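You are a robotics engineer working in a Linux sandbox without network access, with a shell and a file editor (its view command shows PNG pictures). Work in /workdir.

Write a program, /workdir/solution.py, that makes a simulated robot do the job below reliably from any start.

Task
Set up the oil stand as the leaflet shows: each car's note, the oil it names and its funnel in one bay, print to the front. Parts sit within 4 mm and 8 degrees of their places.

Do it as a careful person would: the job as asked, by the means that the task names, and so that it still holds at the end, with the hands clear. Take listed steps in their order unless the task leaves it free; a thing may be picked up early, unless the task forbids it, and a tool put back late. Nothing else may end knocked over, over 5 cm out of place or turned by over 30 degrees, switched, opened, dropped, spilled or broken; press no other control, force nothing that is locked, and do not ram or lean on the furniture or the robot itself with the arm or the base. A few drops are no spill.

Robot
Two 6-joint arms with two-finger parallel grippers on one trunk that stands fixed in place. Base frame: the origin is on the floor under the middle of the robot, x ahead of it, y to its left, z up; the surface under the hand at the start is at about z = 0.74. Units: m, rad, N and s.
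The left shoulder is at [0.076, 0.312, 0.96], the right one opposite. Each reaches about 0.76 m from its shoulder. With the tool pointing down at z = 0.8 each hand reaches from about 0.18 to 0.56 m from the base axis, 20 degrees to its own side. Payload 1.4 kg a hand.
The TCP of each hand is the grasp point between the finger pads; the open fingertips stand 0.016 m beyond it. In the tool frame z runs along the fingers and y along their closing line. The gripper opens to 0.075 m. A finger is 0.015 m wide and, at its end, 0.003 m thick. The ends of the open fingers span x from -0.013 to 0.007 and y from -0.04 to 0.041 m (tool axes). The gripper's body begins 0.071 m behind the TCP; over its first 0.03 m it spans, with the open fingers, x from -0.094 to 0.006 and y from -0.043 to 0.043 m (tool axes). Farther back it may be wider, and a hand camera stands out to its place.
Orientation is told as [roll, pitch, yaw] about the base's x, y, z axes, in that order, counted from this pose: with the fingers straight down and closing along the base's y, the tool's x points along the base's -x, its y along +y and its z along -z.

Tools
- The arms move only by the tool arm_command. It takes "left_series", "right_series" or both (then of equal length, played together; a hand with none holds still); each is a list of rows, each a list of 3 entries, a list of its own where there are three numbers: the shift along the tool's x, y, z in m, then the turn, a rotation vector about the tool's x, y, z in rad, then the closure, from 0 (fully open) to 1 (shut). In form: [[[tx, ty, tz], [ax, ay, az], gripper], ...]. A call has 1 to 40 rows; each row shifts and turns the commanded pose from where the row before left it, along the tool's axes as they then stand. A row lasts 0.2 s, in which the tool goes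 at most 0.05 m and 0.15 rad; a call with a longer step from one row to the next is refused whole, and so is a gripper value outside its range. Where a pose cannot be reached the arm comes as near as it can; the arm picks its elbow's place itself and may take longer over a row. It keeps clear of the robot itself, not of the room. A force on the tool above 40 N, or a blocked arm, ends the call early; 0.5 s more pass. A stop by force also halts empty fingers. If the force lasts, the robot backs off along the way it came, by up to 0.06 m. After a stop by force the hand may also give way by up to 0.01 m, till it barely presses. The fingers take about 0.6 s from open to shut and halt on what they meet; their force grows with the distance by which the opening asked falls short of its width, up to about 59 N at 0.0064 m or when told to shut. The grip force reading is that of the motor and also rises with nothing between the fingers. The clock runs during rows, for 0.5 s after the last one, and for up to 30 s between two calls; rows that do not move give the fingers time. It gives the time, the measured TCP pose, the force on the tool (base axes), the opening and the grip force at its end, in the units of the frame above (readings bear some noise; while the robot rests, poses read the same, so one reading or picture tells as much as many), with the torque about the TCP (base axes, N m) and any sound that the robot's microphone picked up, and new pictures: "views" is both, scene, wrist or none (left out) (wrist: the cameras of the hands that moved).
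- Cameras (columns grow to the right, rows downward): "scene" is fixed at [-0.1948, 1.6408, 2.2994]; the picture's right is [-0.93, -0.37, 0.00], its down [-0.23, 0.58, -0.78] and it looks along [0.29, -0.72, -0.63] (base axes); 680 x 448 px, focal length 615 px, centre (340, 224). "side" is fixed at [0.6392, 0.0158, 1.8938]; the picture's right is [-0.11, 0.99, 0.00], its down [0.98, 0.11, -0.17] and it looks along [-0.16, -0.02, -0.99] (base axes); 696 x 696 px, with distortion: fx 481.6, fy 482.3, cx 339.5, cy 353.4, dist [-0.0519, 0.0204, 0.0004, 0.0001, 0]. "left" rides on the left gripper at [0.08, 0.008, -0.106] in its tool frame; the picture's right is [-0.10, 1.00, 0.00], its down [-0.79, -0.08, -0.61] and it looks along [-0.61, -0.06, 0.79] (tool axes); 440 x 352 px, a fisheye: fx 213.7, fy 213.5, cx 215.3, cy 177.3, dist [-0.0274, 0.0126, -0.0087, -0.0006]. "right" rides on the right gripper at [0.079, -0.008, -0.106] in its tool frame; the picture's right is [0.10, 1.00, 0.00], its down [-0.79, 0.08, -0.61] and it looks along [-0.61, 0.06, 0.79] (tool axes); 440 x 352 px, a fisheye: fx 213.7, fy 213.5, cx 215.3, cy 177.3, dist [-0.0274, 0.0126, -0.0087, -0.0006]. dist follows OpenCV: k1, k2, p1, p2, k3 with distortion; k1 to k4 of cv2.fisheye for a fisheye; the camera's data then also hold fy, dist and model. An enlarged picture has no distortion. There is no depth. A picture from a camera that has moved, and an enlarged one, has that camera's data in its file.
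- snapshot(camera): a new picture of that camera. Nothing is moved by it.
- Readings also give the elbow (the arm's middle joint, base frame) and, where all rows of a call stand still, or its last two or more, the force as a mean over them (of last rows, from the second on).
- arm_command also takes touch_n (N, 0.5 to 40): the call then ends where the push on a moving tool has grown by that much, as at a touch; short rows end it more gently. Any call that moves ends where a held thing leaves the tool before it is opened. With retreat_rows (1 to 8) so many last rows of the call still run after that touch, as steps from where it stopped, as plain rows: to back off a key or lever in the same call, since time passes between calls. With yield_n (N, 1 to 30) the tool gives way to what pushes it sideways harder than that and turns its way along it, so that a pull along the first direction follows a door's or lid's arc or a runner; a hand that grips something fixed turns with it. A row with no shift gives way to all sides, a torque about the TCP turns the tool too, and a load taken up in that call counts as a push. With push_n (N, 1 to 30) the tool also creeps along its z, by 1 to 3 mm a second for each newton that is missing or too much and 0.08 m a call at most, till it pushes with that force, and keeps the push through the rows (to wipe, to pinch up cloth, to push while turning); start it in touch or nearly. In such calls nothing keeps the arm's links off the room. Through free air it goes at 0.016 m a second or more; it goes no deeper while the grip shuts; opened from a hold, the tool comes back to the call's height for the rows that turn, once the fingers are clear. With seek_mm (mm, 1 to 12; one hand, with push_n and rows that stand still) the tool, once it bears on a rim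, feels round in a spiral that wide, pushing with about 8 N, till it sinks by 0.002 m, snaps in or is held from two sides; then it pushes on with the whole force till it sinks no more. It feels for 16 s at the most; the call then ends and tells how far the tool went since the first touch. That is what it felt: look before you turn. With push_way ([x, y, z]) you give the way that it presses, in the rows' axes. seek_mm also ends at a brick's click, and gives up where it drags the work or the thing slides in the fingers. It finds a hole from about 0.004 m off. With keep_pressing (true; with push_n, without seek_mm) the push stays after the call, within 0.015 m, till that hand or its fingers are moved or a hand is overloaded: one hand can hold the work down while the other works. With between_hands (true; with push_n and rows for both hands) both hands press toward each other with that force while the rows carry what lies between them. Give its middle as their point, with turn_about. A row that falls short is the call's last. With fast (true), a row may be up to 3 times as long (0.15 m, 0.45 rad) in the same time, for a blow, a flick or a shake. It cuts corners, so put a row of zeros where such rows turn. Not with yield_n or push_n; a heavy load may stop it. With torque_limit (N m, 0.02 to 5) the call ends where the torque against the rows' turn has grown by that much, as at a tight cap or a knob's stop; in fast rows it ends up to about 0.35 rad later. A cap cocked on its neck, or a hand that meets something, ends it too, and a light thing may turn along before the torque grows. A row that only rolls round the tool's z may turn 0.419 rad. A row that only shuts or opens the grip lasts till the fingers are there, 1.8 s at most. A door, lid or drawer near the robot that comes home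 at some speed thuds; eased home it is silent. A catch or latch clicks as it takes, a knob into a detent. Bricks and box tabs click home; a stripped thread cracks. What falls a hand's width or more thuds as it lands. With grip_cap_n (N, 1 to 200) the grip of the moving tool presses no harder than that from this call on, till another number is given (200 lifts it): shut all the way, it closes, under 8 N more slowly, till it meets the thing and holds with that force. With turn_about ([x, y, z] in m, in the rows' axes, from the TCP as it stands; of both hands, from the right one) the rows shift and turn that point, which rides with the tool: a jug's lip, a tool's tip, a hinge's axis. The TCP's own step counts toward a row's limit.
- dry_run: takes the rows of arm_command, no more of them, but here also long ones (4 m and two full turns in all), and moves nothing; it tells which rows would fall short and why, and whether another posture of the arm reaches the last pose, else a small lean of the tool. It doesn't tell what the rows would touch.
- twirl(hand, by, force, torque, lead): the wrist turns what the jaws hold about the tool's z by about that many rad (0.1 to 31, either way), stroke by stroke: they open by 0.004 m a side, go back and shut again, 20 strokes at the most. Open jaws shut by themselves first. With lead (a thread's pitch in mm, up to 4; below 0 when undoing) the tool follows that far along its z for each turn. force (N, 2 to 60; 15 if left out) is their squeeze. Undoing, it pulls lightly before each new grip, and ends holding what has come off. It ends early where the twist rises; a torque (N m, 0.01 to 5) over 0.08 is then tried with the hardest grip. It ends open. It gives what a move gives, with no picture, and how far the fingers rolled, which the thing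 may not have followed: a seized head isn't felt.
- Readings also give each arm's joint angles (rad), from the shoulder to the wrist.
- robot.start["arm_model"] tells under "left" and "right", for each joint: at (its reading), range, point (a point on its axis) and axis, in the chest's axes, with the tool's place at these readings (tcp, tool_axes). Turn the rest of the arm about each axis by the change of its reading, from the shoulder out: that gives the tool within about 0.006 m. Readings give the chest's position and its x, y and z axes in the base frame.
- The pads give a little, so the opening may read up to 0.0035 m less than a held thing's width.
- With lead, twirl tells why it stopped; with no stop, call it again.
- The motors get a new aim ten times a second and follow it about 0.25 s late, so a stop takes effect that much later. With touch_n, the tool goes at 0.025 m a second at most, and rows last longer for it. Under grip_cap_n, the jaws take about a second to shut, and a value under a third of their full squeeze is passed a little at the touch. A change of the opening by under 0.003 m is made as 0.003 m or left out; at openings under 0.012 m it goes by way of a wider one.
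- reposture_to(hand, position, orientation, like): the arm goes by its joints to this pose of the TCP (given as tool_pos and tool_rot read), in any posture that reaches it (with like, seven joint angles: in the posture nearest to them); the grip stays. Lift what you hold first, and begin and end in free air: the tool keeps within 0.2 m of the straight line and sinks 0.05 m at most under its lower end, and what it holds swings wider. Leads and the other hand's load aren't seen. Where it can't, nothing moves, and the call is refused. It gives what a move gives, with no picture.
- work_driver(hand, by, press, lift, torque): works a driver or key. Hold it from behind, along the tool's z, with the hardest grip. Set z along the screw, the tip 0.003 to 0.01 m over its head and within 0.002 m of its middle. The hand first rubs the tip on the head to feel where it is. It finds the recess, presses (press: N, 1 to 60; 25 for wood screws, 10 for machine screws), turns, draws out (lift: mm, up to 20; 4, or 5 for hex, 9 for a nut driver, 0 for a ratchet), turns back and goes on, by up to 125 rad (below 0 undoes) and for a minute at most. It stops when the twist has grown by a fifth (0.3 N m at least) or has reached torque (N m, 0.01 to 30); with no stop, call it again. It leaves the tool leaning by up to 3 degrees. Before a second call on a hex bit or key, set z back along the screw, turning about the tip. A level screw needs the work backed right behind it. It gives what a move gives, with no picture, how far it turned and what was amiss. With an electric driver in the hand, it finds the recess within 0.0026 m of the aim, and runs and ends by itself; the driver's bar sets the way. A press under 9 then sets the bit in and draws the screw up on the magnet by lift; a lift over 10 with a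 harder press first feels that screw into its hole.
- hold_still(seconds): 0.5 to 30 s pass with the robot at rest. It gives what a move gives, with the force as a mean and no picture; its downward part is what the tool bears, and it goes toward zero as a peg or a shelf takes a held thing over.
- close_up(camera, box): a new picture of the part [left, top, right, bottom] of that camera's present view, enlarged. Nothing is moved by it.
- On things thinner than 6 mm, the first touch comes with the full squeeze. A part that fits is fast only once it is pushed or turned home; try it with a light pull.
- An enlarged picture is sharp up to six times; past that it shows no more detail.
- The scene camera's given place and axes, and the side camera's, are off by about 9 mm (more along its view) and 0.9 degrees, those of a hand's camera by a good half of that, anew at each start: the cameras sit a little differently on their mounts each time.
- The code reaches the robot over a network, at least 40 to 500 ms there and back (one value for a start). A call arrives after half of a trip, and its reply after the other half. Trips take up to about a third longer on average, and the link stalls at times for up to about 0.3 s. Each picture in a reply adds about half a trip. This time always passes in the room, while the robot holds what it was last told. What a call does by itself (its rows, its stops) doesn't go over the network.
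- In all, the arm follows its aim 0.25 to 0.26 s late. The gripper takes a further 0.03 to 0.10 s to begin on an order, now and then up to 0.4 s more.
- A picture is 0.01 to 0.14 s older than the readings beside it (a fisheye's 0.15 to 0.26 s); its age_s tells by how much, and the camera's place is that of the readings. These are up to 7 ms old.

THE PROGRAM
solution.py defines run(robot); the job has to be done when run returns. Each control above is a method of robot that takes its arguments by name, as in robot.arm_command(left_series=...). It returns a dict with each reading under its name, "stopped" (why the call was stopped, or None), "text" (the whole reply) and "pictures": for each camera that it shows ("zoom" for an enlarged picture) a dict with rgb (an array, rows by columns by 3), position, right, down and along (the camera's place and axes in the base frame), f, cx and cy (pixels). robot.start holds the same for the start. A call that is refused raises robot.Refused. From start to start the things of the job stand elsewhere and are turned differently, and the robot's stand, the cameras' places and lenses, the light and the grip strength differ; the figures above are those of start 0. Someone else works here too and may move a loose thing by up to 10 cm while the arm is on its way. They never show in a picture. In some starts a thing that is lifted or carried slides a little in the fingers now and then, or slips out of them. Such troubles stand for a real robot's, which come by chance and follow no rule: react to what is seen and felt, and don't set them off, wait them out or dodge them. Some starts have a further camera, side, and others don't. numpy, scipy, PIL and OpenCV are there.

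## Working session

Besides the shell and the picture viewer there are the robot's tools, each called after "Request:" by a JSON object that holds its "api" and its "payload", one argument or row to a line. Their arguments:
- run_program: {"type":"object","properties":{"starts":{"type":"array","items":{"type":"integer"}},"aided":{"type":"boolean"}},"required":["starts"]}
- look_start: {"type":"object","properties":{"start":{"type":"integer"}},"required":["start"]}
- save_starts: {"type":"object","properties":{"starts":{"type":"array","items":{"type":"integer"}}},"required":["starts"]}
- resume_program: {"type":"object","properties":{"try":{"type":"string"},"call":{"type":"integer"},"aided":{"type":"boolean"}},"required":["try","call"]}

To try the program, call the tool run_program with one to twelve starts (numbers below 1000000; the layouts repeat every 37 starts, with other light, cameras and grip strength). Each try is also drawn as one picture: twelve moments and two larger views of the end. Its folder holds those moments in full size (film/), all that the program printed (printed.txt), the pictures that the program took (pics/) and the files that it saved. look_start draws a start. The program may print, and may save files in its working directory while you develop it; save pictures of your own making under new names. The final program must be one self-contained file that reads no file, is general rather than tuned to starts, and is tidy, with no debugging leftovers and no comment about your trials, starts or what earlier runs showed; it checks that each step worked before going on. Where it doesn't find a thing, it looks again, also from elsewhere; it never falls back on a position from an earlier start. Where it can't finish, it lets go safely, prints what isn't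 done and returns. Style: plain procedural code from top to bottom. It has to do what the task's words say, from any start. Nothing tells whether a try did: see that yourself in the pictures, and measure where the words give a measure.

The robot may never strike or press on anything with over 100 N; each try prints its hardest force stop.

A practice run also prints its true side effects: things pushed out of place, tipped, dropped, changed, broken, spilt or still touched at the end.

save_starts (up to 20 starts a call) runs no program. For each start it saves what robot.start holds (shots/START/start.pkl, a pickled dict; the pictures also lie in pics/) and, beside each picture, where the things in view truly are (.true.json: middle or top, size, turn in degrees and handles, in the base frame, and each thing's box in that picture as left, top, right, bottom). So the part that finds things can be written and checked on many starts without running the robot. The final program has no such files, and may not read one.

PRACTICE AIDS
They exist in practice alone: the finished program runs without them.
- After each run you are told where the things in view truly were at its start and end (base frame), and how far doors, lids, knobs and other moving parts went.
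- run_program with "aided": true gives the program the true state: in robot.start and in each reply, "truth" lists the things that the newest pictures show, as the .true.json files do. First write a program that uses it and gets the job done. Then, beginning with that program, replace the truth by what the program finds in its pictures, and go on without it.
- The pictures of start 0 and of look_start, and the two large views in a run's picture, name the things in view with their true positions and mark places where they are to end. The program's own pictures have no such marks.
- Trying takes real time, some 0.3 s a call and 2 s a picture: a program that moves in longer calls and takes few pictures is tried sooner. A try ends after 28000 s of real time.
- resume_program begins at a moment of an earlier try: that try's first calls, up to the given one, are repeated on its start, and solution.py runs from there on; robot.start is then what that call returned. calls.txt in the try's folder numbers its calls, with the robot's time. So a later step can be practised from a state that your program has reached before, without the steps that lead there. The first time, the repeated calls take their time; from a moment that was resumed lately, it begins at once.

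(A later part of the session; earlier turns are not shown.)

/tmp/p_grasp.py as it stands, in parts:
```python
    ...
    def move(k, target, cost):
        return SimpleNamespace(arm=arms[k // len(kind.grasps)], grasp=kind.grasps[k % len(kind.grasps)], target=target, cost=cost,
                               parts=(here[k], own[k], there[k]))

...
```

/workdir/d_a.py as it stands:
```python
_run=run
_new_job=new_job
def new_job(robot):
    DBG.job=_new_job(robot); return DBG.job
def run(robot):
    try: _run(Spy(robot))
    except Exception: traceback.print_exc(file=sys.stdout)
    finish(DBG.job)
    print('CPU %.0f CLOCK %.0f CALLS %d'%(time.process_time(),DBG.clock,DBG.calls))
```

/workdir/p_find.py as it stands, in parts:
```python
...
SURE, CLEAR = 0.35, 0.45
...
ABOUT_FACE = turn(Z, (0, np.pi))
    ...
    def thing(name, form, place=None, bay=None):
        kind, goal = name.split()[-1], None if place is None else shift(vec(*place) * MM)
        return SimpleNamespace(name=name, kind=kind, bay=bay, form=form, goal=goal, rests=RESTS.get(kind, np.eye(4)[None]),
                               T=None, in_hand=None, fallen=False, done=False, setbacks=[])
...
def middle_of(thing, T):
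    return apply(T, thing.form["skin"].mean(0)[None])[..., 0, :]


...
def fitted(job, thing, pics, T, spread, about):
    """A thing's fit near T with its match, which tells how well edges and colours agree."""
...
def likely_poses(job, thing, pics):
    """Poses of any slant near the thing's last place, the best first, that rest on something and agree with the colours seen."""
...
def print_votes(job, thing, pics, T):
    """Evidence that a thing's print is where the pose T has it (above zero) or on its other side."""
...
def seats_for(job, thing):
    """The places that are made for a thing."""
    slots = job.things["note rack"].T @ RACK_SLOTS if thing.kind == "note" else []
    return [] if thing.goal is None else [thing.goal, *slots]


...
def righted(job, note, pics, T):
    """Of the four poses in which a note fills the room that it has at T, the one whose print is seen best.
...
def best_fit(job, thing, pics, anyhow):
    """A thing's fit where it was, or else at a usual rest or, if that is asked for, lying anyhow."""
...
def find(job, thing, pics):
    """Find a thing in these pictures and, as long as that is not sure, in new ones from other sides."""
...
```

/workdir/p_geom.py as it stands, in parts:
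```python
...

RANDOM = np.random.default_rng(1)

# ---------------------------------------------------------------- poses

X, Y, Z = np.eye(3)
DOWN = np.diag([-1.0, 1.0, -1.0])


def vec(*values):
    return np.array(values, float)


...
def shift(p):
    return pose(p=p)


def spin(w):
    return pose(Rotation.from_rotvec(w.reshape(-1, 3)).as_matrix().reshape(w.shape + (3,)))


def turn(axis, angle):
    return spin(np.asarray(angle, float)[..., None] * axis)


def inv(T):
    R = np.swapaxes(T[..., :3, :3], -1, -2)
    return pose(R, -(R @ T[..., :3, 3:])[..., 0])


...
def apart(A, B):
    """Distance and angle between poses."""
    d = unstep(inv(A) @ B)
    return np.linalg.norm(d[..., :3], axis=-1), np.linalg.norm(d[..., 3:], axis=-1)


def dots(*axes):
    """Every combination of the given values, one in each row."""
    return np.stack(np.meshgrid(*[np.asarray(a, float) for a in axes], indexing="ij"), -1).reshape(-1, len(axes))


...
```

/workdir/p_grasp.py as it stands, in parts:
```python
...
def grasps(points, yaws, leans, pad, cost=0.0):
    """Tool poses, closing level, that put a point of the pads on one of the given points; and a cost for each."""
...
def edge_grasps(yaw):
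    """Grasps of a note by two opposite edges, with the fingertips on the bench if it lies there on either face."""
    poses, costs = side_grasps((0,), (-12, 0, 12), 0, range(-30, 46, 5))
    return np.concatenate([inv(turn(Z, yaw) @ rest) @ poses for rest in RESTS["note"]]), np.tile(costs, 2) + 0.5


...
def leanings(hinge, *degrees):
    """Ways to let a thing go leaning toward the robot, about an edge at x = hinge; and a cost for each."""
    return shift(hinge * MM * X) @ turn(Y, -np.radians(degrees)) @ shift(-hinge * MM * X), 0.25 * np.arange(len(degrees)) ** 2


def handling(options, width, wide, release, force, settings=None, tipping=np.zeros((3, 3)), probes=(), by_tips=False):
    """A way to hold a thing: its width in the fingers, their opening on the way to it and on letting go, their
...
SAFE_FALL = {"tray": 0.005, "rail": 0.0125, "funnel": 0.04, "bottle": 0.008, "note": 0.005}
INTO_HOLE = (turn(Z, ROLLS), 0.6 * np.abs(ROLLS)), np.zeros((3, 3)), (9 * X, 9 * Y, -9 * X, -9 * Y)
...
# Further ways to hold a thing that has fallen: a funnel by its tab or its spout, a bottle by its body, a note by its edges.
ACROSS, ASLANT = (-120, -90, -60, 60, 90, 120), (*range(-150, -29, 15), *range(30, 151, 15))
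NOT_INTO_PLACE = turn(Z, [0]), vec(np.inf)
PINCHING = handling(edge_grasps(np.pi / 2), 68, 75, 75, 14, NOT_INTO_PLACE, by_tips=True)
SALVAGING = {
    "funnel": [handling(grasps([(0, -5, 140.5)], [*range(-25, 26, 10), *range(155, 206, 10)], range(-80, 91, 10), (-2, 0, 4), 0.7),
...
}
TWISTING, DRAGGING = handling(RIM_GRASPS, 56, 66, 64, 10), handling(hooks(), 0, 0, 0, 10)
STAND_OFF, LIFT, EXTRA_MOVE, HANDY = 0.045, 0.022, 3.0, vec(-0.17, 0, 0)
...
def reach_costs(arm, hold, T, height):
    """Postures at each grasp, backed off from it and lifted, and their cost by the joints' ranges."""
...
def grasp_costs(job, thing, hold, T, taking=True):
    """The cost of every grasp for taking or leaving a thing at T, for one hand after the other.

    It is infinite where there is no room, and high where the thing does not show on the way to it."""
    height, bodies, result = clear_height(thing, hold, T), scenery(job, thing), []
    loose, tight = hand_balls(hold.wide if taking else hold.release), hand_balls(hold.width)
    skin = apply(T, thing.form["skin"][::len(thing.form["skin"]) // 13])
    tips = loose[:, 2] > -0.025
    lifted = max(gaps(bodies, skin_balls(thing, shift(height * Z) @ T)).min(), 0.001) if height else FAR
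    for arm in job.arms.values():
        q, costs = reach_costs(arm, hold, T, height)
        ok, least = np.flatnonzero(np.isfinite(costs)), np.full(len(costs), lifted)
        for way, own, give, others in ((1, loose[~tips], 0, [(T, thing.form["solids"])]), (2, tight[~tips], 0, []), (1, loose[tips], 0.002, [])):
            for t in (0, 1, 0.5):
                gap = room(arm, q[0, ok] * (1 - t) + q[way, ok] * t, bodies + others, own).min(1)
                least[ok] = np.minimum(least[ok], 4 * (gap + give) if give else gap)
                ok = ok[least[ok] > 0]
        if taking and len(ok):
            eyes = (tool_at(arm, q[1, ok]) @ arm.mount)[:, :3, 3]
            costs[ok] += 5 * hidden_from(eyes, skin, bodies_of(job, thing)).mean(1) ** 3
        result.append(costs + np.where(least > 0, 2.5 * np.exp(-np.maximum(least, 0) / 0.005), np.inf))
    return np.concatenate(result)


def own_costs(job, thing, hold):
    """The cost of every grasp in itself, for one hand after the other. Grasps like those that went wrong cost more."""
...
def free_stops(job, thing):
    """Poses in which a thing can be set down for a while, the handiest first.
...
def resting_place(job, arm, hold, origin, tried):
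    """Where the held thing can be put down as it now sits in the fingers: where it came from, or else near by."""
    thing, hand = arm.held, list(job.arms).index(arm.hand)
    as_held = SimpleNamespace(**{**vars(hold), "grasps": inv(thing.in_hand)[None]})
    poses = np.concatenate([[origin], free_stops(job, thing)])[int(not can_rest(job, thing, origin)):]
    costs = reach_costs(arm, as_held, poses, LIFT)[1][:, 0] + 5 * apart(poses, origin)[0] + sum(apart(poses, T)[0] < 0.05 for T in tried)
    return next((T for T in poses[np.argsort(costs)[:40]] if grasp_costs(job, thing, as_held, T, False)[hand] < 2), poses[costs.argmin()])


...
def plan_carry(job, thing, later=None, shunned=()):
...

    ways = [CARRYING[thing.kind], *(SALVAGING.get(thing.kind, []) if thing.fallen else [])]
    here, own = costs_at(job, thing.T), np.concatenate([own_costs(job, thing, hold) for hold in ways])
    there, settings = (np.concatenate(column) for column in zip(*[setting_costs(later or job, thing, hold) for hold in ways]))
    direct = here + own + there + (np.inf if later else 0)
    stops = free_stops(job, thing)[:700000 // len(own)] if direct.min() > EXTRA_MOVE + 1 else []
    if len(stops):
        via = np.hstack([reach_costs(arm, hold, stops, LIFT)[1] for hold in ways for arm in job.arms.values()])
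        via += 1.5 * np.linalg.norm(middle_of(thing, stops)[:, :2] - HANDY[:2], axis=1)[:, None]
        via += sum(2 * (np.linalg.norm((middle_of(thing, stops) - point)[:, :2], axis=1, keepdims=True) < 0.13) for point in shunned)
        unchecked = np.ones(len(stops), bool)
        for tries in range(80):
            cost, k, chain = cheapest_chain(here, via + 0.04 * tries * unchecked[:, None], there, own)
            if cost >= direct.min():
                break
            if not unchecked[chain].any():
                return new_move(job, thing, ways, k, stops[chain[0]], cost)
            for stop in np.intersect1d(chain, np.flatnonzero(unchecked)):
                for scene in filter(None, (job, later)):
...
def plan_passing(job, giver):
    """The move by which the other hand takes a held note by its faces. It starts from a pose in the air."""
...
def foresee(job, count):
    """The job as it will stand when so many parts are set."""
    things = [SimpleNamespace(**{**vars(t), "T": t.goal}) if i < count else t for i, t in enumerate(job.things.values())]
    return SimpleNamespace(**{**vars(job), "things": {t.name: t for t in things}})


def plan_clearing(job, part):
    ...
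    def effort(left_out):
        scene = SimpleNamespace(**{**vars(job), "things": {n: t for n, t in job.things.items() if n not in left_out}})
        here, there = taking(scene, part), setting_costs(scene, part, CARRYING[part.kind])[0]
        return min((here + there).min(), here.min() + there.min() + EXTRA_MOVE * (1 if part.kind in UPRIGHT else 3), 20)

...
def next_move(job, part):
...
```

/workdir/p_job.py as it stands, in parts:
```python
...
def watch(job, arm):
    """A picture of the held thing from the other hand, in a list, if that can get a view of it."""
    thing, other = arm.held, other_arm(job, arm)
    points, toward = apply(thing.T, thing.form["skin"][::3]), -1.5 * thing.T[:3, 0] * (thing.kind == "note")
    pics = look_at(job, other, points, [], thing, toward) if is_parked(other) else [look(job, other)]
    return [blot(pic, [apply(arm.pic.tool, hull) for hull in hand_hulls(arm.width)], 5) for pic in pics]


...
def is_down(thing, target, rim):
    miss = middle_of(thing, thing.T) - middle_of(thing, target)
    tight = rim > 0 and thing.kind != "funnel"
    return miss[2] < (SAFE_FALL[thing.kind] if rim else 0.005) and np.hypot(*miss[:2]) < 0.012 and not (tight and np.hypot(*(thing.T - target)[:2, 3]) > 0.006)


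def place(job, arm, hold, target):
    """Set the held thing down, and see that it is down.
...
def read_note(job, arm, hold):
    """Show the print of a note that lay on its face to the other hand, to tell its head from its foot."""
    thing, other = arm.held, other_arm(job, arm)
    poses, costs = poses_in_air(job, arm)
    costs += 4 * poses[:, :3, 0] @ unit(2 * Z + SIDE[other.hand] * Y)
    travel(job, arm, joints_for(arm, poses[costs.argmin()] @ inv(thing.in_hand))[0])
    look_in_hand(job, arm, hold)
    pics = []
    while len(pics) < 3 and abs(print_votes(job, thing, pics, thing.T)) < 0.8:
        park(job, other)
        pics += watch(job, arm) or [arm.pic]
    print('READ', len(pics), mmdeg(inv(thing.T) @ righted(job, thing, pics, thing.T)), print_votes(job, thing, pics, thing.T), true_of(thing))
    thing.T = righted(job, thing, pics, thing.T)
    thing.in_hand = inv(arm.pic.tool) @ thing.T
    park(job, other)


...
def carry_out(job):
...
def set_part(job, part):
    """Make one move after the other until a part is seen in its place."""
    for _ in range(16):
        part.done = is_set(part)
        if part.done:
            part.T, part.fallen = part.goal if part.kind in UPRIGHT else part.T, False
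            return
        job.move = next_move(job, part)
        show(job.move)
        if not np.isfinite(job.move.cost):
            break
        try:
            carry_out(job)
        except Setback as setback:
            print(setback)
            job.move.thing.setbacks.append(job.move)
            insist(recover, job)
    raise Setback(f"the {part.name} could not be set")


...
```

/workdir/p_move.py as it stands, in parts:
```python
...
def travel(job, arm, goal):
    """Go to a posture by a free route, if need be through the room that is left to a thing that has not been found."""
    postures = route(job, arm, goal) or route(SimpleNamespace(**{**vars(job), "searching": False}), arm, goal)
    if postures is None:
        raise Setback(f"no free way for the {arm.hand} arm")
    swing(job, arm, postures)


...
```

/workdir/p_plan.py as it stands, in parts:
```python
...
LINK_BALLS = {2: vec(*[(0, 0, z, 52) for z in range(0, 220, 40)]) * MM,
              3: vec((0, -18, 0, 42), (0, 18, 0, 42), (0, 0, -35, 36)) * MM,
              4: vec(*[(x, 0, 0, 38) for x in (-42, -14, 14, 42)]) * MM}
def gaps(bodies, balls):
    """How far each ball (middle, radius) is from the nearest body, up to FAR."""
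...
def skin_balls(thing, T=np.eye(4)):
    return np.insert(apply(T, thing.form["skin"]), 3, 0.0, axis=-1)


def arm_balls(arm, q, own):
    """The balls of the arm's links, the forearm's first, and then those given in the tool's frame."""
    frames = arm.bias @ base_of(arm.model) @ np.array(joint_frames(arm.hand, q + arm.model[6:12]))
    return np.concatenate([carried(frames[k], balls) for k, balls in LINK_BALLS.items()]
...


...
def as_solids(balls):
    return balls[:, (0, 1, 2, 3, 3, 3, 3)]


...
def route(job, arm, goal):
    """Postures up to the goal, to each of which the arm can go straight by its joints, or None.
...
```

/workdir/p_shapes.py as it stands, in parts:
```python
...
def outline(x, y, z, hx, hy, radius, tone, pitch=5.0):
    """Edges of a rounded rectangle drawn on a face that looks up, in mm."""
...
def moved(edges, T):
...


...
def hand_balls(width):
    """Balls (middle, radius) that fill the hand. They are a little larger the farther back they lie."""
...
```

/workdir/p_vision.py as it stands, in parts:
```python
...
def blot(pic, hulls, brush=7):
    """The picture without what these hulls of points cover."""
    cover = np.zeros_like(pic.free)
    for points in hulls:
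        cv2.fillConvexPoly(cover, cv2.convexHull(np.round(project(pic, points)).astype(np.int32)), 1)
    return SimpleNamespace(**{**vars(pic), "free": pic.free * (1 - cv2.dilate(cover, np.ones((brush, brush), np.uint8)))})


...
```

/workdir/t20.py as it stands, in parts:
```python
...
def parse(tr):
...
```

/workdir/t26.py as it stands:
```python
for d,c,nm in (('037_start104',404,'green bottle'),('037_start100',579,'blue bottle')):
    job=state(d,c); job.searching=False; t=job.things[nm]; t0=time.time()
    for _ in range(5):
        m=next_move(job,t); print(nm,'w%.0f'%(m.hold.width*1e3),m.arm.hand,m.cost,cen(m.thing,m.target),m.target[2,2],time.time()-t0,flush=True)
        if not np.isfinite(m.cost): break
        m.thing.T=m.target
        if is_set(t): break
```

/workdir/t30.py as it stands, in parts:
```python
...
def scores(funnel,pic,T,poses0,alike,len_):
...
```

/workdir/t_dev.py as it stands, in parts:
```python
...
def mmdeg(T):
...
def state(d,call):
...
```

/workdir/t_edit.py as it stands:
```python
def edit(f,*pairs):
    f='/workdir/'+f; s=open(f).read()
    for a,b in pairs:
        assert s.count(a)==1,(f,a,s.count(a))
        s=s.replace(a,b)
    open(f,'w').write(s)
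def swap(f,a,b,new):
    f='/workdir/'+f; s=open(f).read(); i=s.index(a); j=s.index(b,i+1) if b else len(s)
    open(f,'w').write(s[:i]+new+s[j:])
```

View /workdir/v/a.png

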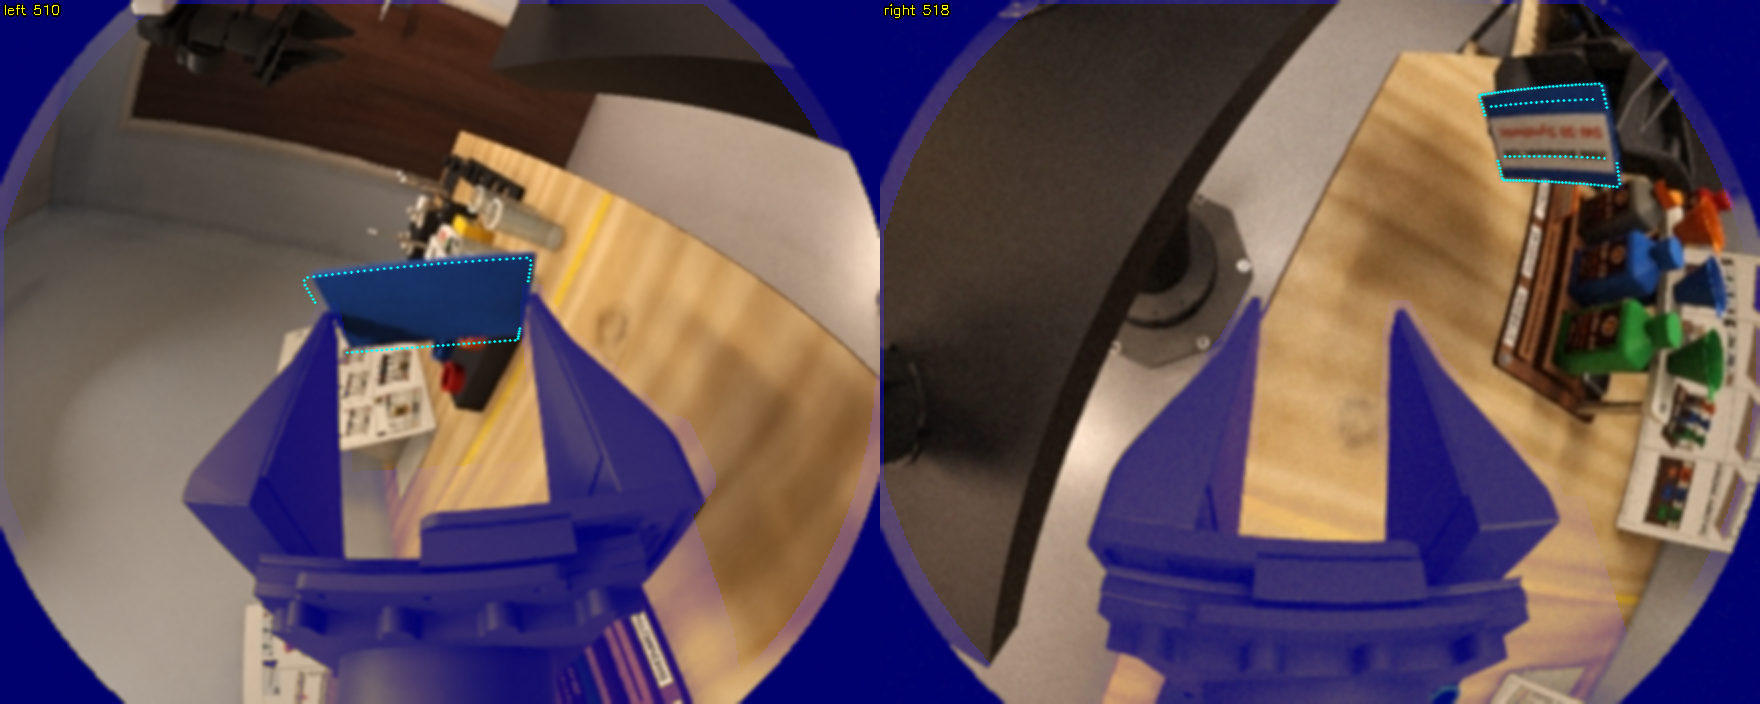

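```bash
cd /workdir && cat > t4e.py <<'EOF'
from t_edit import *
edit('p_job.py',
('''        pics += watch(job, arm) or [arm.pic]
''','''        pics.append(other.pic if watch(job, arm) else arm.pic)
'''))
EOF
python t4e.py; cat > t31.py <<'EOF'
job=state('039_start9',519); t=job.things['blue note']; pics=[job.arms['right'].pic]
print(print_votes(job,t,pics,t.T), mmdeg(inv(t.T)@righted(job,t,pics,t.T)))
middle = shift(0.024 * Z)
for U in t.T @ middle @ spin(np.pi * np.eye(4)[:, :3]) @ inv(middle):
    f=fitted(job, t, pics, U, vec(0.002, 0.003, 0.003, 0.02, 0.02, 0.02), U @ middle); print(f.met,f.count,(f.met-.3)*f.count)
job=state('039_start9',582); a=job.arms['left']; t=job.things['blue note']
print(a.held and a.held.name, t.in_hand.round(2))
a.held=t
for _ in range(4):
    t0=time.time(); m=plan_passing(job,a); print(m.cost,time.time()-t0)
EOF
./mk t31.py
```

```text
0.8790723281731054 [  -1.98   -2.28   48.54 -179.55   -1.44   -1.11]
0.8946769604044902 133 79.09203573379719
0.8639556408293507 93 52.44787459712961
0.8596631837469906 93 52.04867608847012
0.6556705434448493 133 47.30418227816496
blue note [[-0.17  0.   -0.98  0.02]
 [ 0.    1.    0.    0.  ]
 [ 0.98  0.   -0.17  0.02]
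 [ 0.    0.    0.    1.  ]]
inf 1.7155873775482178
inf 1.3683528900146484
inf 1.496971607208252
inf 1.4821577072143555
```

```bash
cd /workdir && grep -n "\.met\b" p_*.py | grep "pic\." ; cat > p_head.txt <<'EOF'
"""Set up the oil stand: drip tray, funnel rail, three funnels, three bottles and three notes, in the leaflet's order.

The hands' cameras find each thing by laying its shape on their pictures, and the stand in those pictures tells where
the hands truly are. Every part is looked at before it is gripped, in the fingers and after it is let go; a part that
is not in its place then is found anew and moved again.
"""
EOF
cat > fin <<'EOF'
#!/bin/bash
cd /workdir
cat p_head.txt p_geom.py p_shapes.py p_vision.py p_calib.py p_plan.py p_move.py p_find.py p_grasp.py p_job.py \
 | grep -vE '^ +(note|show)\(|^ +print\(.READ|^ +job\.pics = pics$|^ +pic\.met = found\.met$' | python -c "
import sys,re
s=sys.stdin.read(); s=re.sub(r'\n{4,}','\n\n\n',s); s=re.sub(r'([^\n])\n+# -----',r'\1\n\n\n# -----',s); sys.stdout.write(s)" > ${1:-solution.py}
python -m py_compile ${1:-solution.py}
EOF
chmod +x fin && ./fin final.py && wc -l final.py && python -m pyflakes final.py 2>&1 | head; awk 'length>150' final.py | wc -l; awk 'length>130' final.py | wc -l; grep -n "print(" final.py; python - <<'EOF'
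import ast,collections,re
s=open('/workdir/final.py').read(); t=ast.parse(s)
names=[n.name for n in t.body if isinstance(n,(ast.FunctionDef,ast.ClassDef))]
for n in t.body:
    if isinstance(n,ast.Assign):
        for x in ast.walk(n.targets[0]):
            if isinstance(x,ast.Name): names.append(x.id)
used=collections.Counter(x.id for x in ast.walk(t) if isinstance(x,ast.Name) and isinstance(x.ctx,ast.Load))
print('unused',[n for n in names if not used[n]])
st={x.attr for x in ast.walk(t) if isinstance(x,ast.Attribute) and isinstance(x.ctx,ast.Store)}|{k.arg for x in ast.walk(t) if isinstance(x,ast.Call) and getattr(x.func,'id','')=='SimpleNamespace' for k in x.keywords}
ld={x.attr for x in ast.walk(t) if isinstance(x,ast.Attribute) and isinstance(x.ctx,ast.Load)}
print('unread attrs',st-ld)
for f in ast.walk(t):
    if isinstance(f,ast.FunctionDef):
        L={x.id for x in ast.walk(f) if isinstance(x,ast.Name) and isinstance(x.ctx,ast.Load)}
        S={x.id for x in ast.walk(f) if isinstance(x,ast.Name) and isinstance(x.ctx,ast.Store)}|{a.arg for a in f.args.args}
        if S-L-{'_'}: print(f.name,S-L-{'_'})
EOF
```

```text
p_calib.py:91:    pic.met = found.met
2023 final.py
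python3.13: No module named pyflakes
2
22
871:            print(setback)
1021:        print(setback)
1933:            print(setback)
1969:            print(setback)
2016:        print(setback)
2021:            print(f"Not done: the {arm.hand} hand is not clear: {setback}")
2023:    print("Not done: " + ", ".join(missing) if missing else "The oil stand is set up.")
unused ['run']
unread attrs {None}
```

```bash
cd /workdir && awk 'length>130 {print FILENAME":"FNR": "$0}' p_*.py
```

```text
p_find.py:115:     picks = np.array([RANDOM.choice(len(spots), count, p=odds / odds.sum()) for odds in np.exp(12 * votes).reshape(len(tones), -1)])
p_find.py:118:     poses = shift(spots[picks[layer[mark], range(count)]]) @ turn(Z, RANDOM.uniform(0, 2 * np.pi, count)) @ slants @ shift(-tints[mark, :3])
p_find.py:214:         if best.met > 0.75 and best.match > SURE or thing.kind == "note" and best.met > 0.5 and best.count > 30 and best.match > 0:
p_grasp.py:67:     "funnel": [handling(grasps([(0, -5, 140.5)], [*range(-25, 26, 10), *range(155, 206, 10)], range(-80, 91, 10), (-2, 0, 4), 0.7),
p_grasp.py:70:     "bottle": [handling(grasps([(0, 0, 137)], range(0, 360, 15), (-90, -75, -60, -45, 90), (-0.5, 0, 7)), 30, 52, 42, 45, leanings(0, 0)),
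p_grasp.py:71:                handling(grasps([(0, 0, 137)], range(0, 360, 30), ASLANT[:4] + ASLANT[-4:], (-0.5, 0, 7)), 30, 52, 42, 45, NOT_INTO_PLACE),
p_grasp.py:72:                *(handling(grasps(dots([0], [0], (25, 45, 65, 85)), yaws, ASLANT, (0, 0, 7)), width, wide, width + 12, 30, NOT_INTO_PLACE)
p_grasp.py:113:         for way, own, give, others in ((1, loose[~tips], 0, [(T, thing.form["solids"])]), (2, tight[~tips], 0, []), (1, loose[tips], 0.002, [])):
p_grasp.py:163:         stops = np.array([T @ U for T in seats_for(job, thing) for U in ABOUT_FACE if gaps(notes, skin_balls(thing, T)).min() > 0.005])
p_grasp.py:178:     costs = reach_costs(arm, as_held, poses, LIFT)[1][:, 0] + 5 * apart(poses, origin)[0] + sum(apart(poses, T)[0] < 0.05 for T in tried)
p_grasp.py:179:     return next((T for T in poses[np.argsort(costs)[:40]] if grasp_costs(job, thing, as_held, T, False)[hand] < 2), poses[costs.argmin()])
p_grasp.py:218:         via += sum(2 * (np.linalg.norm((middle_of(thing, stops) - point)[:, :2], axis=1, keepdims=True) < 0.13) for point in shunned)
p_grasp.py:248:     onward = onward + own_costs(job, thing, hold) + np.repeat([np.inf if arm is giver else 0 for arm in job.arms.values()], len(hold.grasps))
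p_grasp.py:254:         giving = SimpleNamespace(name="arm", T=np.eye(4), form={"solids": as_solids(arm_balls(giver, q[i], hand_balls(giver.width)) + (0, 0, 0, 0.01))})
p_grasp.py:255:         total = costs[i] + onward + grasp_costs(SimpleNamespace(**{**vars(job), "things": {**job.things, "arm": giving}}), thing, hold, poses[i])
p_job.py:109:     return miss[2] < (SAFE_FALL[thing.kind] if rim else 0.005) and np.hypot(*miss[:2]) < 0.012 and not (tight and np.hypot(*(thing.T - target)[:2, 3]) > 0.006)
p_job.py:158:     print('READ', len(pics), mmdeg(inv(thing.T) @ righted(job, thing, pics, thing.T)), print_votes(job, thing, pics, thing.T), true_of(thing))
p_job.py:235:     height, limits = {"tray": (0.0018, (5, 5, 6)), "rail": (0.004, (8, 8, 15)), "funnel": (0.005, (9, 9, 5.5 if part.done else 3.5)),
p_plan.py:59:     fore, hand = balls[..., None, :len(LINK_BALLS[2]), :], balls[..., np.flatnonzero(np.hypot(own[:, 0], own[:, 1]) > 0.055) - len(own), None, :]
p_plan.py:123:         noise = RANDOM.normal(size=(count, 6)) * vec(0.07, 0.07, 0.06, 0.25, 0.25, 0.35) * RANDOM.uniform(0.2, scatter, (count, 1))
p_shapes.py:169:     label = [outline(62.7, 0, 21, 32.2, half, 0, "brown", 7) for half in (19.5, 23.4)] + [outline(84, 0, 21, 9.2, 9.2, 9.2, "light")]
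p_shapes.py:247:     body = np.vstack([dots(np.linspace(-80, -8, 4), (-14, 14), [-82], [22]), dots(np.linspace(-88, 0, 8), (-36, 36), (-76, -93), [9])])
p_vision.py:80:         scores.append((total / needed) @ weights / np.maximum((seen / needed) @ np.abs(weights) / np.abs(weights).sum(), least_share))
```

```bash
cd /workdir && grep -n "vars(" p_*.py | cut -c1-60; cat > t4e.py <<'EOF'
from t_edit import *
edit('p_geom.py',
('''RANDOM = np.random.default_rng(1)

''','''RANDOM = np.random.default_rng(1)


def altered(record, **changes):
    """A copy of a record with some of its fields changed."""
    return SimpleNamespace(**{**vars(record), **changes})


'''))
edit('p_vision.py',
('''    return SimpleNamespace(**{**vars(pic), "free": pic.free * (1 - cv2.dilate(cover, np.ones((brush, brush), np.uint8)))})
''','''    return altered(pic, free=pic.free * (1 - cv2.dilate(cover, np.ones((brush, brush), np.uint8))))
'''),
('''        scores.append((total / needed) @ weights / np.maximum((seen / needed) @ np.abs(weights) / np.abs(weights).sum(), least_share))
''','''        share = (seen / needed) @ np.abs(weights) / np.abs(weights).sum()
        scores.append((total / needed) @ weights / np.maximum(share, least_share))
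'''))
edit('p_move.py',
('''route(SimpleNamespace(**{**vars(job), "searching": False}), arm, goal)''','''route(altered(job, searching=False), arm, goal)'''))
edit('p_shapes.py',
('''    label = [outline(62.7, 0, 21, 32.2, half, 0, "brown", 7) for half in (19.5, 23.4)] + [outline(84, 0, 21, 9.2, 9.2, 9.2, "light")]
    label = moved(np.vstack(label), turn(Y, -np.pi / 2))
''','''    borders = [outline(62.7, 0, 21, 32.2, half, 0, "brown", 7) for half in (19.5, 23.4)]
    label = moved(np.vstack([*borders, outline(84, 0, 21, 9.2, 9.2, 9.2, "light")]), turn(Y, -np.pi / 2))
'''),
('''    body = np.vstack([dots(np.linspace(-80, -8, 4), (-14, 14), [-82], [22]), dots(np.linspace(-88, 0, 8), (-36, 36), (-76, -93), [9])])
''','''    body = np.vstack([dots(np.linspace(-80, -8, 4), (-14, 14), [-82], [22]),
                      dots(np.linspace(-88, 0, 8), (-36, 36), (-76, -93), [9])])
'''))
edit('p_plan.py',
('''    fore, hand = balls[..., None, :len(LINK_BALLS[2]), :], balls[..., np.flatnonzero(np.hypot(own[:, 0], own[:, 1]) > 0.055) - len(own), None, :]
''','''    outlying = np.flatnonzero(np.hypot(own[:, 0], own[:, 1]) > 0.055) - len(own)
    fore, hand = balls[..., None, :len(LINK_BALLS[2]), :], balls[..., outlying, None, :]
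'''),
('''        noise = RANDOM.normal(size=(count, 6)) * vec(0.07, 0.07, 0.06, 0.25, 0.25, 0.35) * RANDOM.uniform(0.2, scatter, (count, 1))
''','''        noise = RANDOM.normal(size=(count, 6)) * vec(0.07, 0.07, 0.06, 0.25, 0.25, 0.35)
        noise *= RANDOM.uniform(0.2, scatter, (count, 1))
'''))
edit('p_find.py',
('''    picks = np.array([RANDOM.choice(len(spots), count, p=odds / odds.sum()) for odds in np.exp(12 * votes).reshape(len(tones), -1)])
''','''    odds = np.exp(12 * votes).reshape(len(tones), -1)
    picks = np.array([RANDOM.choice(len(spots), count, p=row / row.sum()) for row in odds])[layer[mark], range(count)]
'''),
('''shift(spots[picks[layer[mark], range(count)]]) @''','''shift(spots[picks]) @'''),
('''        if best.met > 0.75 and best.match > SURE or thing.kind == "note" and best.met > 0.5 and best.count > 30 and best.match > 0:
''','''        fair = best.met > 0.5 and best.count > 30 and best.match > 0
        if best.met > 0.75 and best.match > SURE or thing.kind == "note" and fair:
'''))
swap('p_grasp.py','SALVAGING = {','TWISTING, DRAGGING','''BY_TAB = grasps([(0, -5, 140.5)], [*range(-25, 26, 10), *range(155, 206, 10)], range(-80, 91, 10), (-2, 0, 4), 0.7)
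BY_SPOUT = grasps([(0, 0, 74)], range(0, 360, 20), (-120, -90, -60, 60, 90, 120), (0, 0, 8))
BY_CAP = [grasps([(0, 0, 137)], range(0, 360, pitch), leans, (-0.5, 0, 7))
          for pitch, leans in ((15, (-90, -75, -60, -45, 90)), (30, ASLANT[:4] + ASLANT[-4:]))]
BY_BODY = [grasps(dots([0], [0], (25, 45, 65, 85)), yaws, ASLANT, (0, 0, 7)) for yaws in ((0, 180), (90, 270))]
SALVAGING = {
    "funnel": [handling(BY_TAB, 66, 75, 75, 15, *INTO_HOLE), handling(BY_SPOUT, 18, 36, 30, 20, NOT_INTO_PLACE)],
    "bottle": [handling(BY_CAP[0], 30, 52, 42, 45, leanings(0, 0)), handling(BY_CAP[1], 30, 52, 42, 45, NOT_INTO_PLACE),
               handling(BY_BODY[0], 58, 75, 70, 30, NOT_INTO_PLACE), handling(BY_BODY[1], 42, 62, 54, 30, NOT_INTO_PLACE)],
    "note": [PINCHING, handling(edge_grasps(0), 48, 62, 62, 14, NOT_INTO_PLACE, by_tips=True)],
}
''')
edit('p_grasp.py',
('''ACROSS, ASLANT = (-120, -90, -60, 60, 90, 120), (*range(-150, -29, 15), *range(30, 151, 15))
NOT_INTO_PLACE = turn(Z, [0]), vec(np.inf)
''','''ASLANT, NOT_INTO_PLACE = (*range(-150, -29, 15), *range(30, 151, 15)), (turn(Z, [0]), vec(np.inf))
'''),
('''        for way, own, give, others in ((1, loose[~tips], 0, [(T, thing.form["solids"])]), (2, tight[~tips], 0, []), (1, loose[tips], 0.002, [])):
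''','''        for way, own, leeway, others in checks:
'''),
('''4 * (gap + give) if give else gap)''','''4 * (gap + leeway) if leeway else gap)'''),
('''    tips = loose[:, 2] > -0.025
''','''    tips = loose[:, 2] > -0.025
    checks = (1, loose[~tips], 0, [(T, thing.form["solids"])]), (2, tight[~tips], 0, []), (1, loose[tips], 0.002, [])
'''),
('''        stops = np.array([T @ U for T in seats_for(job, thing) for U in ABOUT_FACE if gaps(notes, skin_balls(thing, T)).min() > 0.005])
''','''        slots = [T for T in seats_for(job, thing) if gaps(notes, skin_balls(thing, T)).min() > 0.005]
        stops = np.array([T @ U for T in slots for U in ABOUT_FACE])
'''),
('''SimpleNamespace(**{**vars(hold), "grasps": inv(thing.in_hand)[None]})''','''altered(hold, grasps=inv(thing.in_hand)[None])'''),
('''    costs = reach_costs(arm, as_held, poses, LIFT)[1][:, 0] + 5 * apart(poses, origin)[0] + sum(apart(poses, T)[0] < 0.05 for T in tried)
    return next((T for T in poses[np.argsort(costs)[:40]] if grasp_costs(job, thing, as_held, T, False)[hand] < 2), poses[costs.argmin()])
''','''    costs = reach_costs(arm, as_held, poses, LIFT)[1][:, 0] + 5 * apart(poses, origin)[0]
    best = poses[np.argsort(costs + sum(apart(poses, T)[0] < 0.05 for T in tried))[:40]]
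    return next((T for T in best if grasp_costs(job, thing, as_held, T, False)[hand] < 2), best[0])
'''),
('''        via += 1.5 * np.linalg.norm(middle_of(thing, stops)[:, :2] - HANDY[:2], axis=1)[:, None]
        via += sum(2 * (np.linalg.norm((middle_of(thing, stops) - point)[:, :2], axis=1, keepdims=True) < 0.13) for point in shunned)
''','''        spots = middle_of(thing, stops)[:, None, :2]
        via += 1.5 * np.linalg.norm(spots - HANDY[:2], axis=-1)
        via += sum(2 * (np.linalg.norm(spots - point[:2], axis=-1) < 0.13) for point in shunned)
'''),
('''    onward = onward + own_costs(job, thing, hold) + np.repeat([np.inf if arm is giver else 0 for arm in job.arms.values()], len(hold.grasps))
''','''    busy = np.repeat([arm is giver for arm in job.arms.values()], len(hold.grasps))
    onward = np.where(busy, np.inf, onward + own_costs(job, thing, hold))
'''),
('''        giving = SimpleNamespace(name="arm", T=np.eye(4), form={"solids": as_solids(arm_balls(giver, q[i], hand_balls(giver.width)) + (0, 0, 0, 0.01))})
        total = costs[i] + onward + grasp_costs(SimpleNamespace(**{**vars(job), "things": {**job.things, "arm": giving}}), thing, hold, poses[i])
''','''        solids = as_solids(arm_balls(giver, q[i], hand_balls(giver.width)) + (0, 0, 0, 0.01))
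        scene = altered(job, things={**job.things, "arm": SimpleNamespace(name="arm", T=np.eye(4), form={"solids": solids})})
        total = costs[i] + onward + grasp_costs(scene, thing, hold, poses[i])
'''),
('''[SimpleNamespace(**{**vars(t), "T": t.goal}) if i''','''[altered(t, T=t.goal) if i'''),
('''    return SimpleNamespace(**{**vars(job), "things": {t.name: t for t in things}})
''','''    return altered(job, things={t.name: t for t in things})
'''),
('''SimpleNamespace(**{**vars(job), "things": {n: t for n, t in job.things.items() if n not in left_out}})''','''altered(job, things={n: t for n, t in job.things.items() if n not in left_out})'''))
edit('p_job.py',
('''    tight = rim > 0 and thing.kind != "funnel"
    return miss[2] < (SAFE_FALL[thing.kind] if rim else 0.005) and np.hypot(*miss[:2]) < 0.012 and not (tight and np.hypot(*(thing.T - target)[:2, 3]) > 0.006)
''','''    beside = rim > 0 and thing.kind != "funnel" and np.hypot(*(thing.T - target)[:2, 3]) > 0.006
    return miss[2] < (SAFE_FALL[thing.kind] if rim else 0.005) and np.hypot(*miss[:2]) < 0.012 and not beside
'''),
('''    height, limits = {"tray": (0.0018, (5, 5, 6)), "rail": (0.004, (8, 8, 15)), "funnel": (0.005, (9, 9, 5.5 if part.done else 3.5)),
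                      "bottle": (0.004, (8, 8, 15)), "note": (0.004, (7, 18, 15))}[part.kind]
''','''    height, limits = {"tray": (0.0018, (5, 5, 6)), "rail": (0.004, (8, 8, 15)), "bottle": (0.004, (8, 8, 15)),
                      "funnel": (0.005, (9, 9, 5.5 if part.done else 3.5)), "note": (0.004, (7, 18, 15))}[part.kind]
'''),
('''    """Make one move after the other until a part is seen in its place."""
''','''    """Make one move after the other until a part is seen in its place. If there is no move, look at it anew."""
'''),
('''        if not np.isfinite(job.move.cost):
            break
        try:
            carry_out(job)
''','''        if not np.isfinite(job.move.cost):
            part.fallen = True
            find(job, part, [])
            break
        try:
            carry_out(job)
'''))
EOF
python t4e.py && awk 'length>130 {print FILENAME":"FNR": "$0}' p_*.py | cut -c1-100; cat > t31.py <<'EOF'
import warnings; warnings.simplefilter('error')
job=state('038_start66',27); job.searching=False
for nm in ('drip tray','funnel rail','blue funnel','grey bottle','blue note'):
    t=job.things[nm]; t.fallen=True; t0=time.time(); f=best_fit(job,t,[],True); print(nm,f.match,time.time()-t0)
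for c in (27,55,91,118,269,319,367):
    job=state('038_start66',c); job.searching=False
    part=next(t for t in job.things.values() if not t.done); t0=time.time(); m=next_move(job,part); print(c,m.thing.name,round(m.cost,1),m.arm.hand,cen(m.thing,m.target),time.time()-t0)
job=state('039_start9',616); a=job.arms['right']; t=job.things['blue note']; a.held=t
print(plan_passing(job,a).cost, resting_place(job,a,PINCHING,shift(-.03*Z)@t.T,[t.T])[:3,3], len(free_stops(job,t)))
pics=[x.pic for x in job.arms.values()]; a.held=None; print(len(likely_poses(job,t,pics)))
EOF
./mk t31.py; ./mk t26.py
```

```text
p_grasp.py:176:    as_held = SimpleNamespace(**{**vars(hold)
p_grasp.py:255:        total = costs[i] + onward + grasp_cos
p_grasp.py:291:    things = [SimpleNamespace(**{**vars(t), "
p_grasp.py:292:    return SimpleNamespace(**{**vars(job), "t
p_grasp.py:301:        scene = SimpleNamespace(**{**vars(job
p_move.py:88:    postures = route(job, arm, goal) or route(S
p_vision.py:49:    return SimpleNamespace(**{**vars(pic), "f
p_job.py:158:     print('READ', len(pics), mmdeg(inv(thing.T) @ righted(job, thing, pics, thing.T)),
drip tray 0.0 0.038834571838378906
funnel rail 0.0 0.0725398063659668
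blue funnel 0.0 0.06076526641845703
grey bottle 0.0 0.06428027153015137
blue note 0.0 0.01519775390625
27 drip tray 0.3 left [49.5  0.  19.4] 5.279528617858887
55 funnel rail 0.3 right [-171.5 -152.2    6. ] 17.97218632698059
91 orange funnel 2.1 right [ 45.2  78.  104. ] 11.15071964263916
118 orange funnel 0.4 left [ 49.5  73.  104. ] 2.9796195030212402
269 grey bottle 3.2 left [-10.5  78.   83.4] 1.5816237926483154
319 green bottle 3.7 right [-190.  -15.   73.] 3.4786975383758545
367 orange note 0.6 left [-63.2  78.   34.2] 0.243424654006958
4.849552902271826 [-0.13  0.01  0.  ] 518
80
green bottle w42 right 8.169691248260449 [-190.   27.   29.] 2.220446049250313e-16 4.8063273429870605
green bottle w30 left 1.6718336116181218 [-10.5 -78.   83.4] 1.0 5.342548131942749
blue bottle w30 left 7.0077500476261685 [-235. -102.   29.] 2.220446049250313e-16 4.899281740188599
blue bottle w30 right 1.1656548952376107 [-10.5   0.   83.4] 1.0 6.725823402404785Exception ignored in: <_io.FileIO name='runs/038_start66/states.pkl' mode='rb' closefd=True>
Traceback (most recent call last):
  File "/workdir/t_run_12653.py", line 2143, in state
    D=pickle.loads(pickle.load(open(f'runs/{d}/states.pkl','rb'))[call]); job=SimpleNamespace(**D); f=new_things()
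ResourceWarning: unclosed file <_io.BufferedReader name='runs/038_start66/states.pkl'>
Exception ignored in: <_io.FileIO name='runs/038_start66/states.pkl' mode='rb' closefd=True>
Traceback (most recent call last):
  File "/workdir/t_run_12653.py", line 2143, in state
    D=pickle.loads(pickle.load(open(f'runs/{d}/states.pkl','rb'))[call]); job=SimpleNamespace(**D); f=new_things()
ResourceWarning: unclosed file <_io.BufferedReader name='runs/038_start66/states.pkl'>
Exception ignored in: <_io.FileIO name='runs/038_start66/states.pkl' mode='rb' closefd=True>
Traceback (most recent call last):
  File "/workdir/t_run_12653.py", line 2143, in state
    D=pickle.loads(pickle.load(open(f'runs/{d}/states.pkl','rb'))[call]); job=SimpleNamespace(**D); f=new_things()
ResourceWarning: unclosed file <_io.BufferedReader name='runs/038_start66/states.pkl'>
Exception ignored in: <_io.FileIO name='runs/038_start66/states.pkl' mode='rb' closefd=True>
Traceback (most recent call last):
  File "/workdir/t_run_12653.py", line 2143, in state
    D=pickle.loads(pickle.load(open(f'runs/{d}/states.pkl','rb'))[call]); job=SimpleNamespace(**D); f=new_things()
ResourceWarning: unclosed file <_io.BufferedReader name='runs/038_start66/states.pkl'>
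Exception ignored in: <_io.FileIO name='runs/038_start66/states.pkl' mode='rb' closefd=True>
Traceback (most recent call last):
  File "/workdir/t_run_12653.py", line 2143, in state
    D=pickle.loads(pickle.load(open(f'runs/{d}/states.pkl','rb'))[call]); job=SimpleNamespace(**D); f=new_things()
ResourceWarning: unclosed file <_io.BufferedReader name='runs/038_start66/states.pkl'>
Exception ignored in: <_io.FileIO name='runs/038_start66/states.pkl' mode='rb' closefd=True>
Traceback (most recent call last):
  File "/workdir/t_run_12653.py", line 2143, in state
    D=pickle.loads(pickle.load(open(f'runs/{d}/states.pkl','rb'))[call]); job=SimpleNamespace(**D); f=new_things()
ResourceWarning: unclosed file <_io.BufferedReader name='runs/038_start66/states.pkl'>
Exception ignored in: <_io.FileIO name='runs/038_start66/states.pkl' mode='rb' closefd=True>
Traceback (most recent call last):
  File "/workdir/t_run_12653.py", line 2143, in state
    D=pickle.loads(pickle.load(open(f'runs/{d}/states.pkl','rb'))[call]); job=SimpleNamespace(**D); f=new_things()
ResourceWarning: unclosed file <_io.BufferedReader name='runs/038_start66/states.pkl'>
Exception ignored in: <_io.FileIO name='runs/038_start66/states.pkl' mode='rb' closefd=True>
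Traceback (most recent call last):
  File "/workdir/t_run_12653.py", line 2143, in state
    D=pickle.loads(pickle.load(open(f'runs/{d}/states.pkl','rb'))[call]); job=SimpleNamespace(**D); f=new_things()
ResourceWarning: unclosed file <_io.BufferedReader name='runs/038_start66/states.pkl'>
Exception ignored in: <_io.FileIO name='runs/039_start9/states.pkl' mode='rb' closefd=True>
Traceback (most recent call last):
  File "/workdir/t_run_12653.py", line 2143, in state
    D=pickle.loads(pickle.load(open(f'runs/{d}/states.pkl','rb'))[call]); job=SimpleNamespace(**D); f=new_things()
ResourceWarning: unclosed file <_io.BufferedReader name='runs/039_start9/states.pkl'>
```

```bash
cd /workdir && cp p_*.py bak2/ && ./mk sol d_base.py d_a.py && rm -f tabs.pkl && df -h . | tail -1
```

```text
/dev/vda        252G  6.2G   75G   8% /
```

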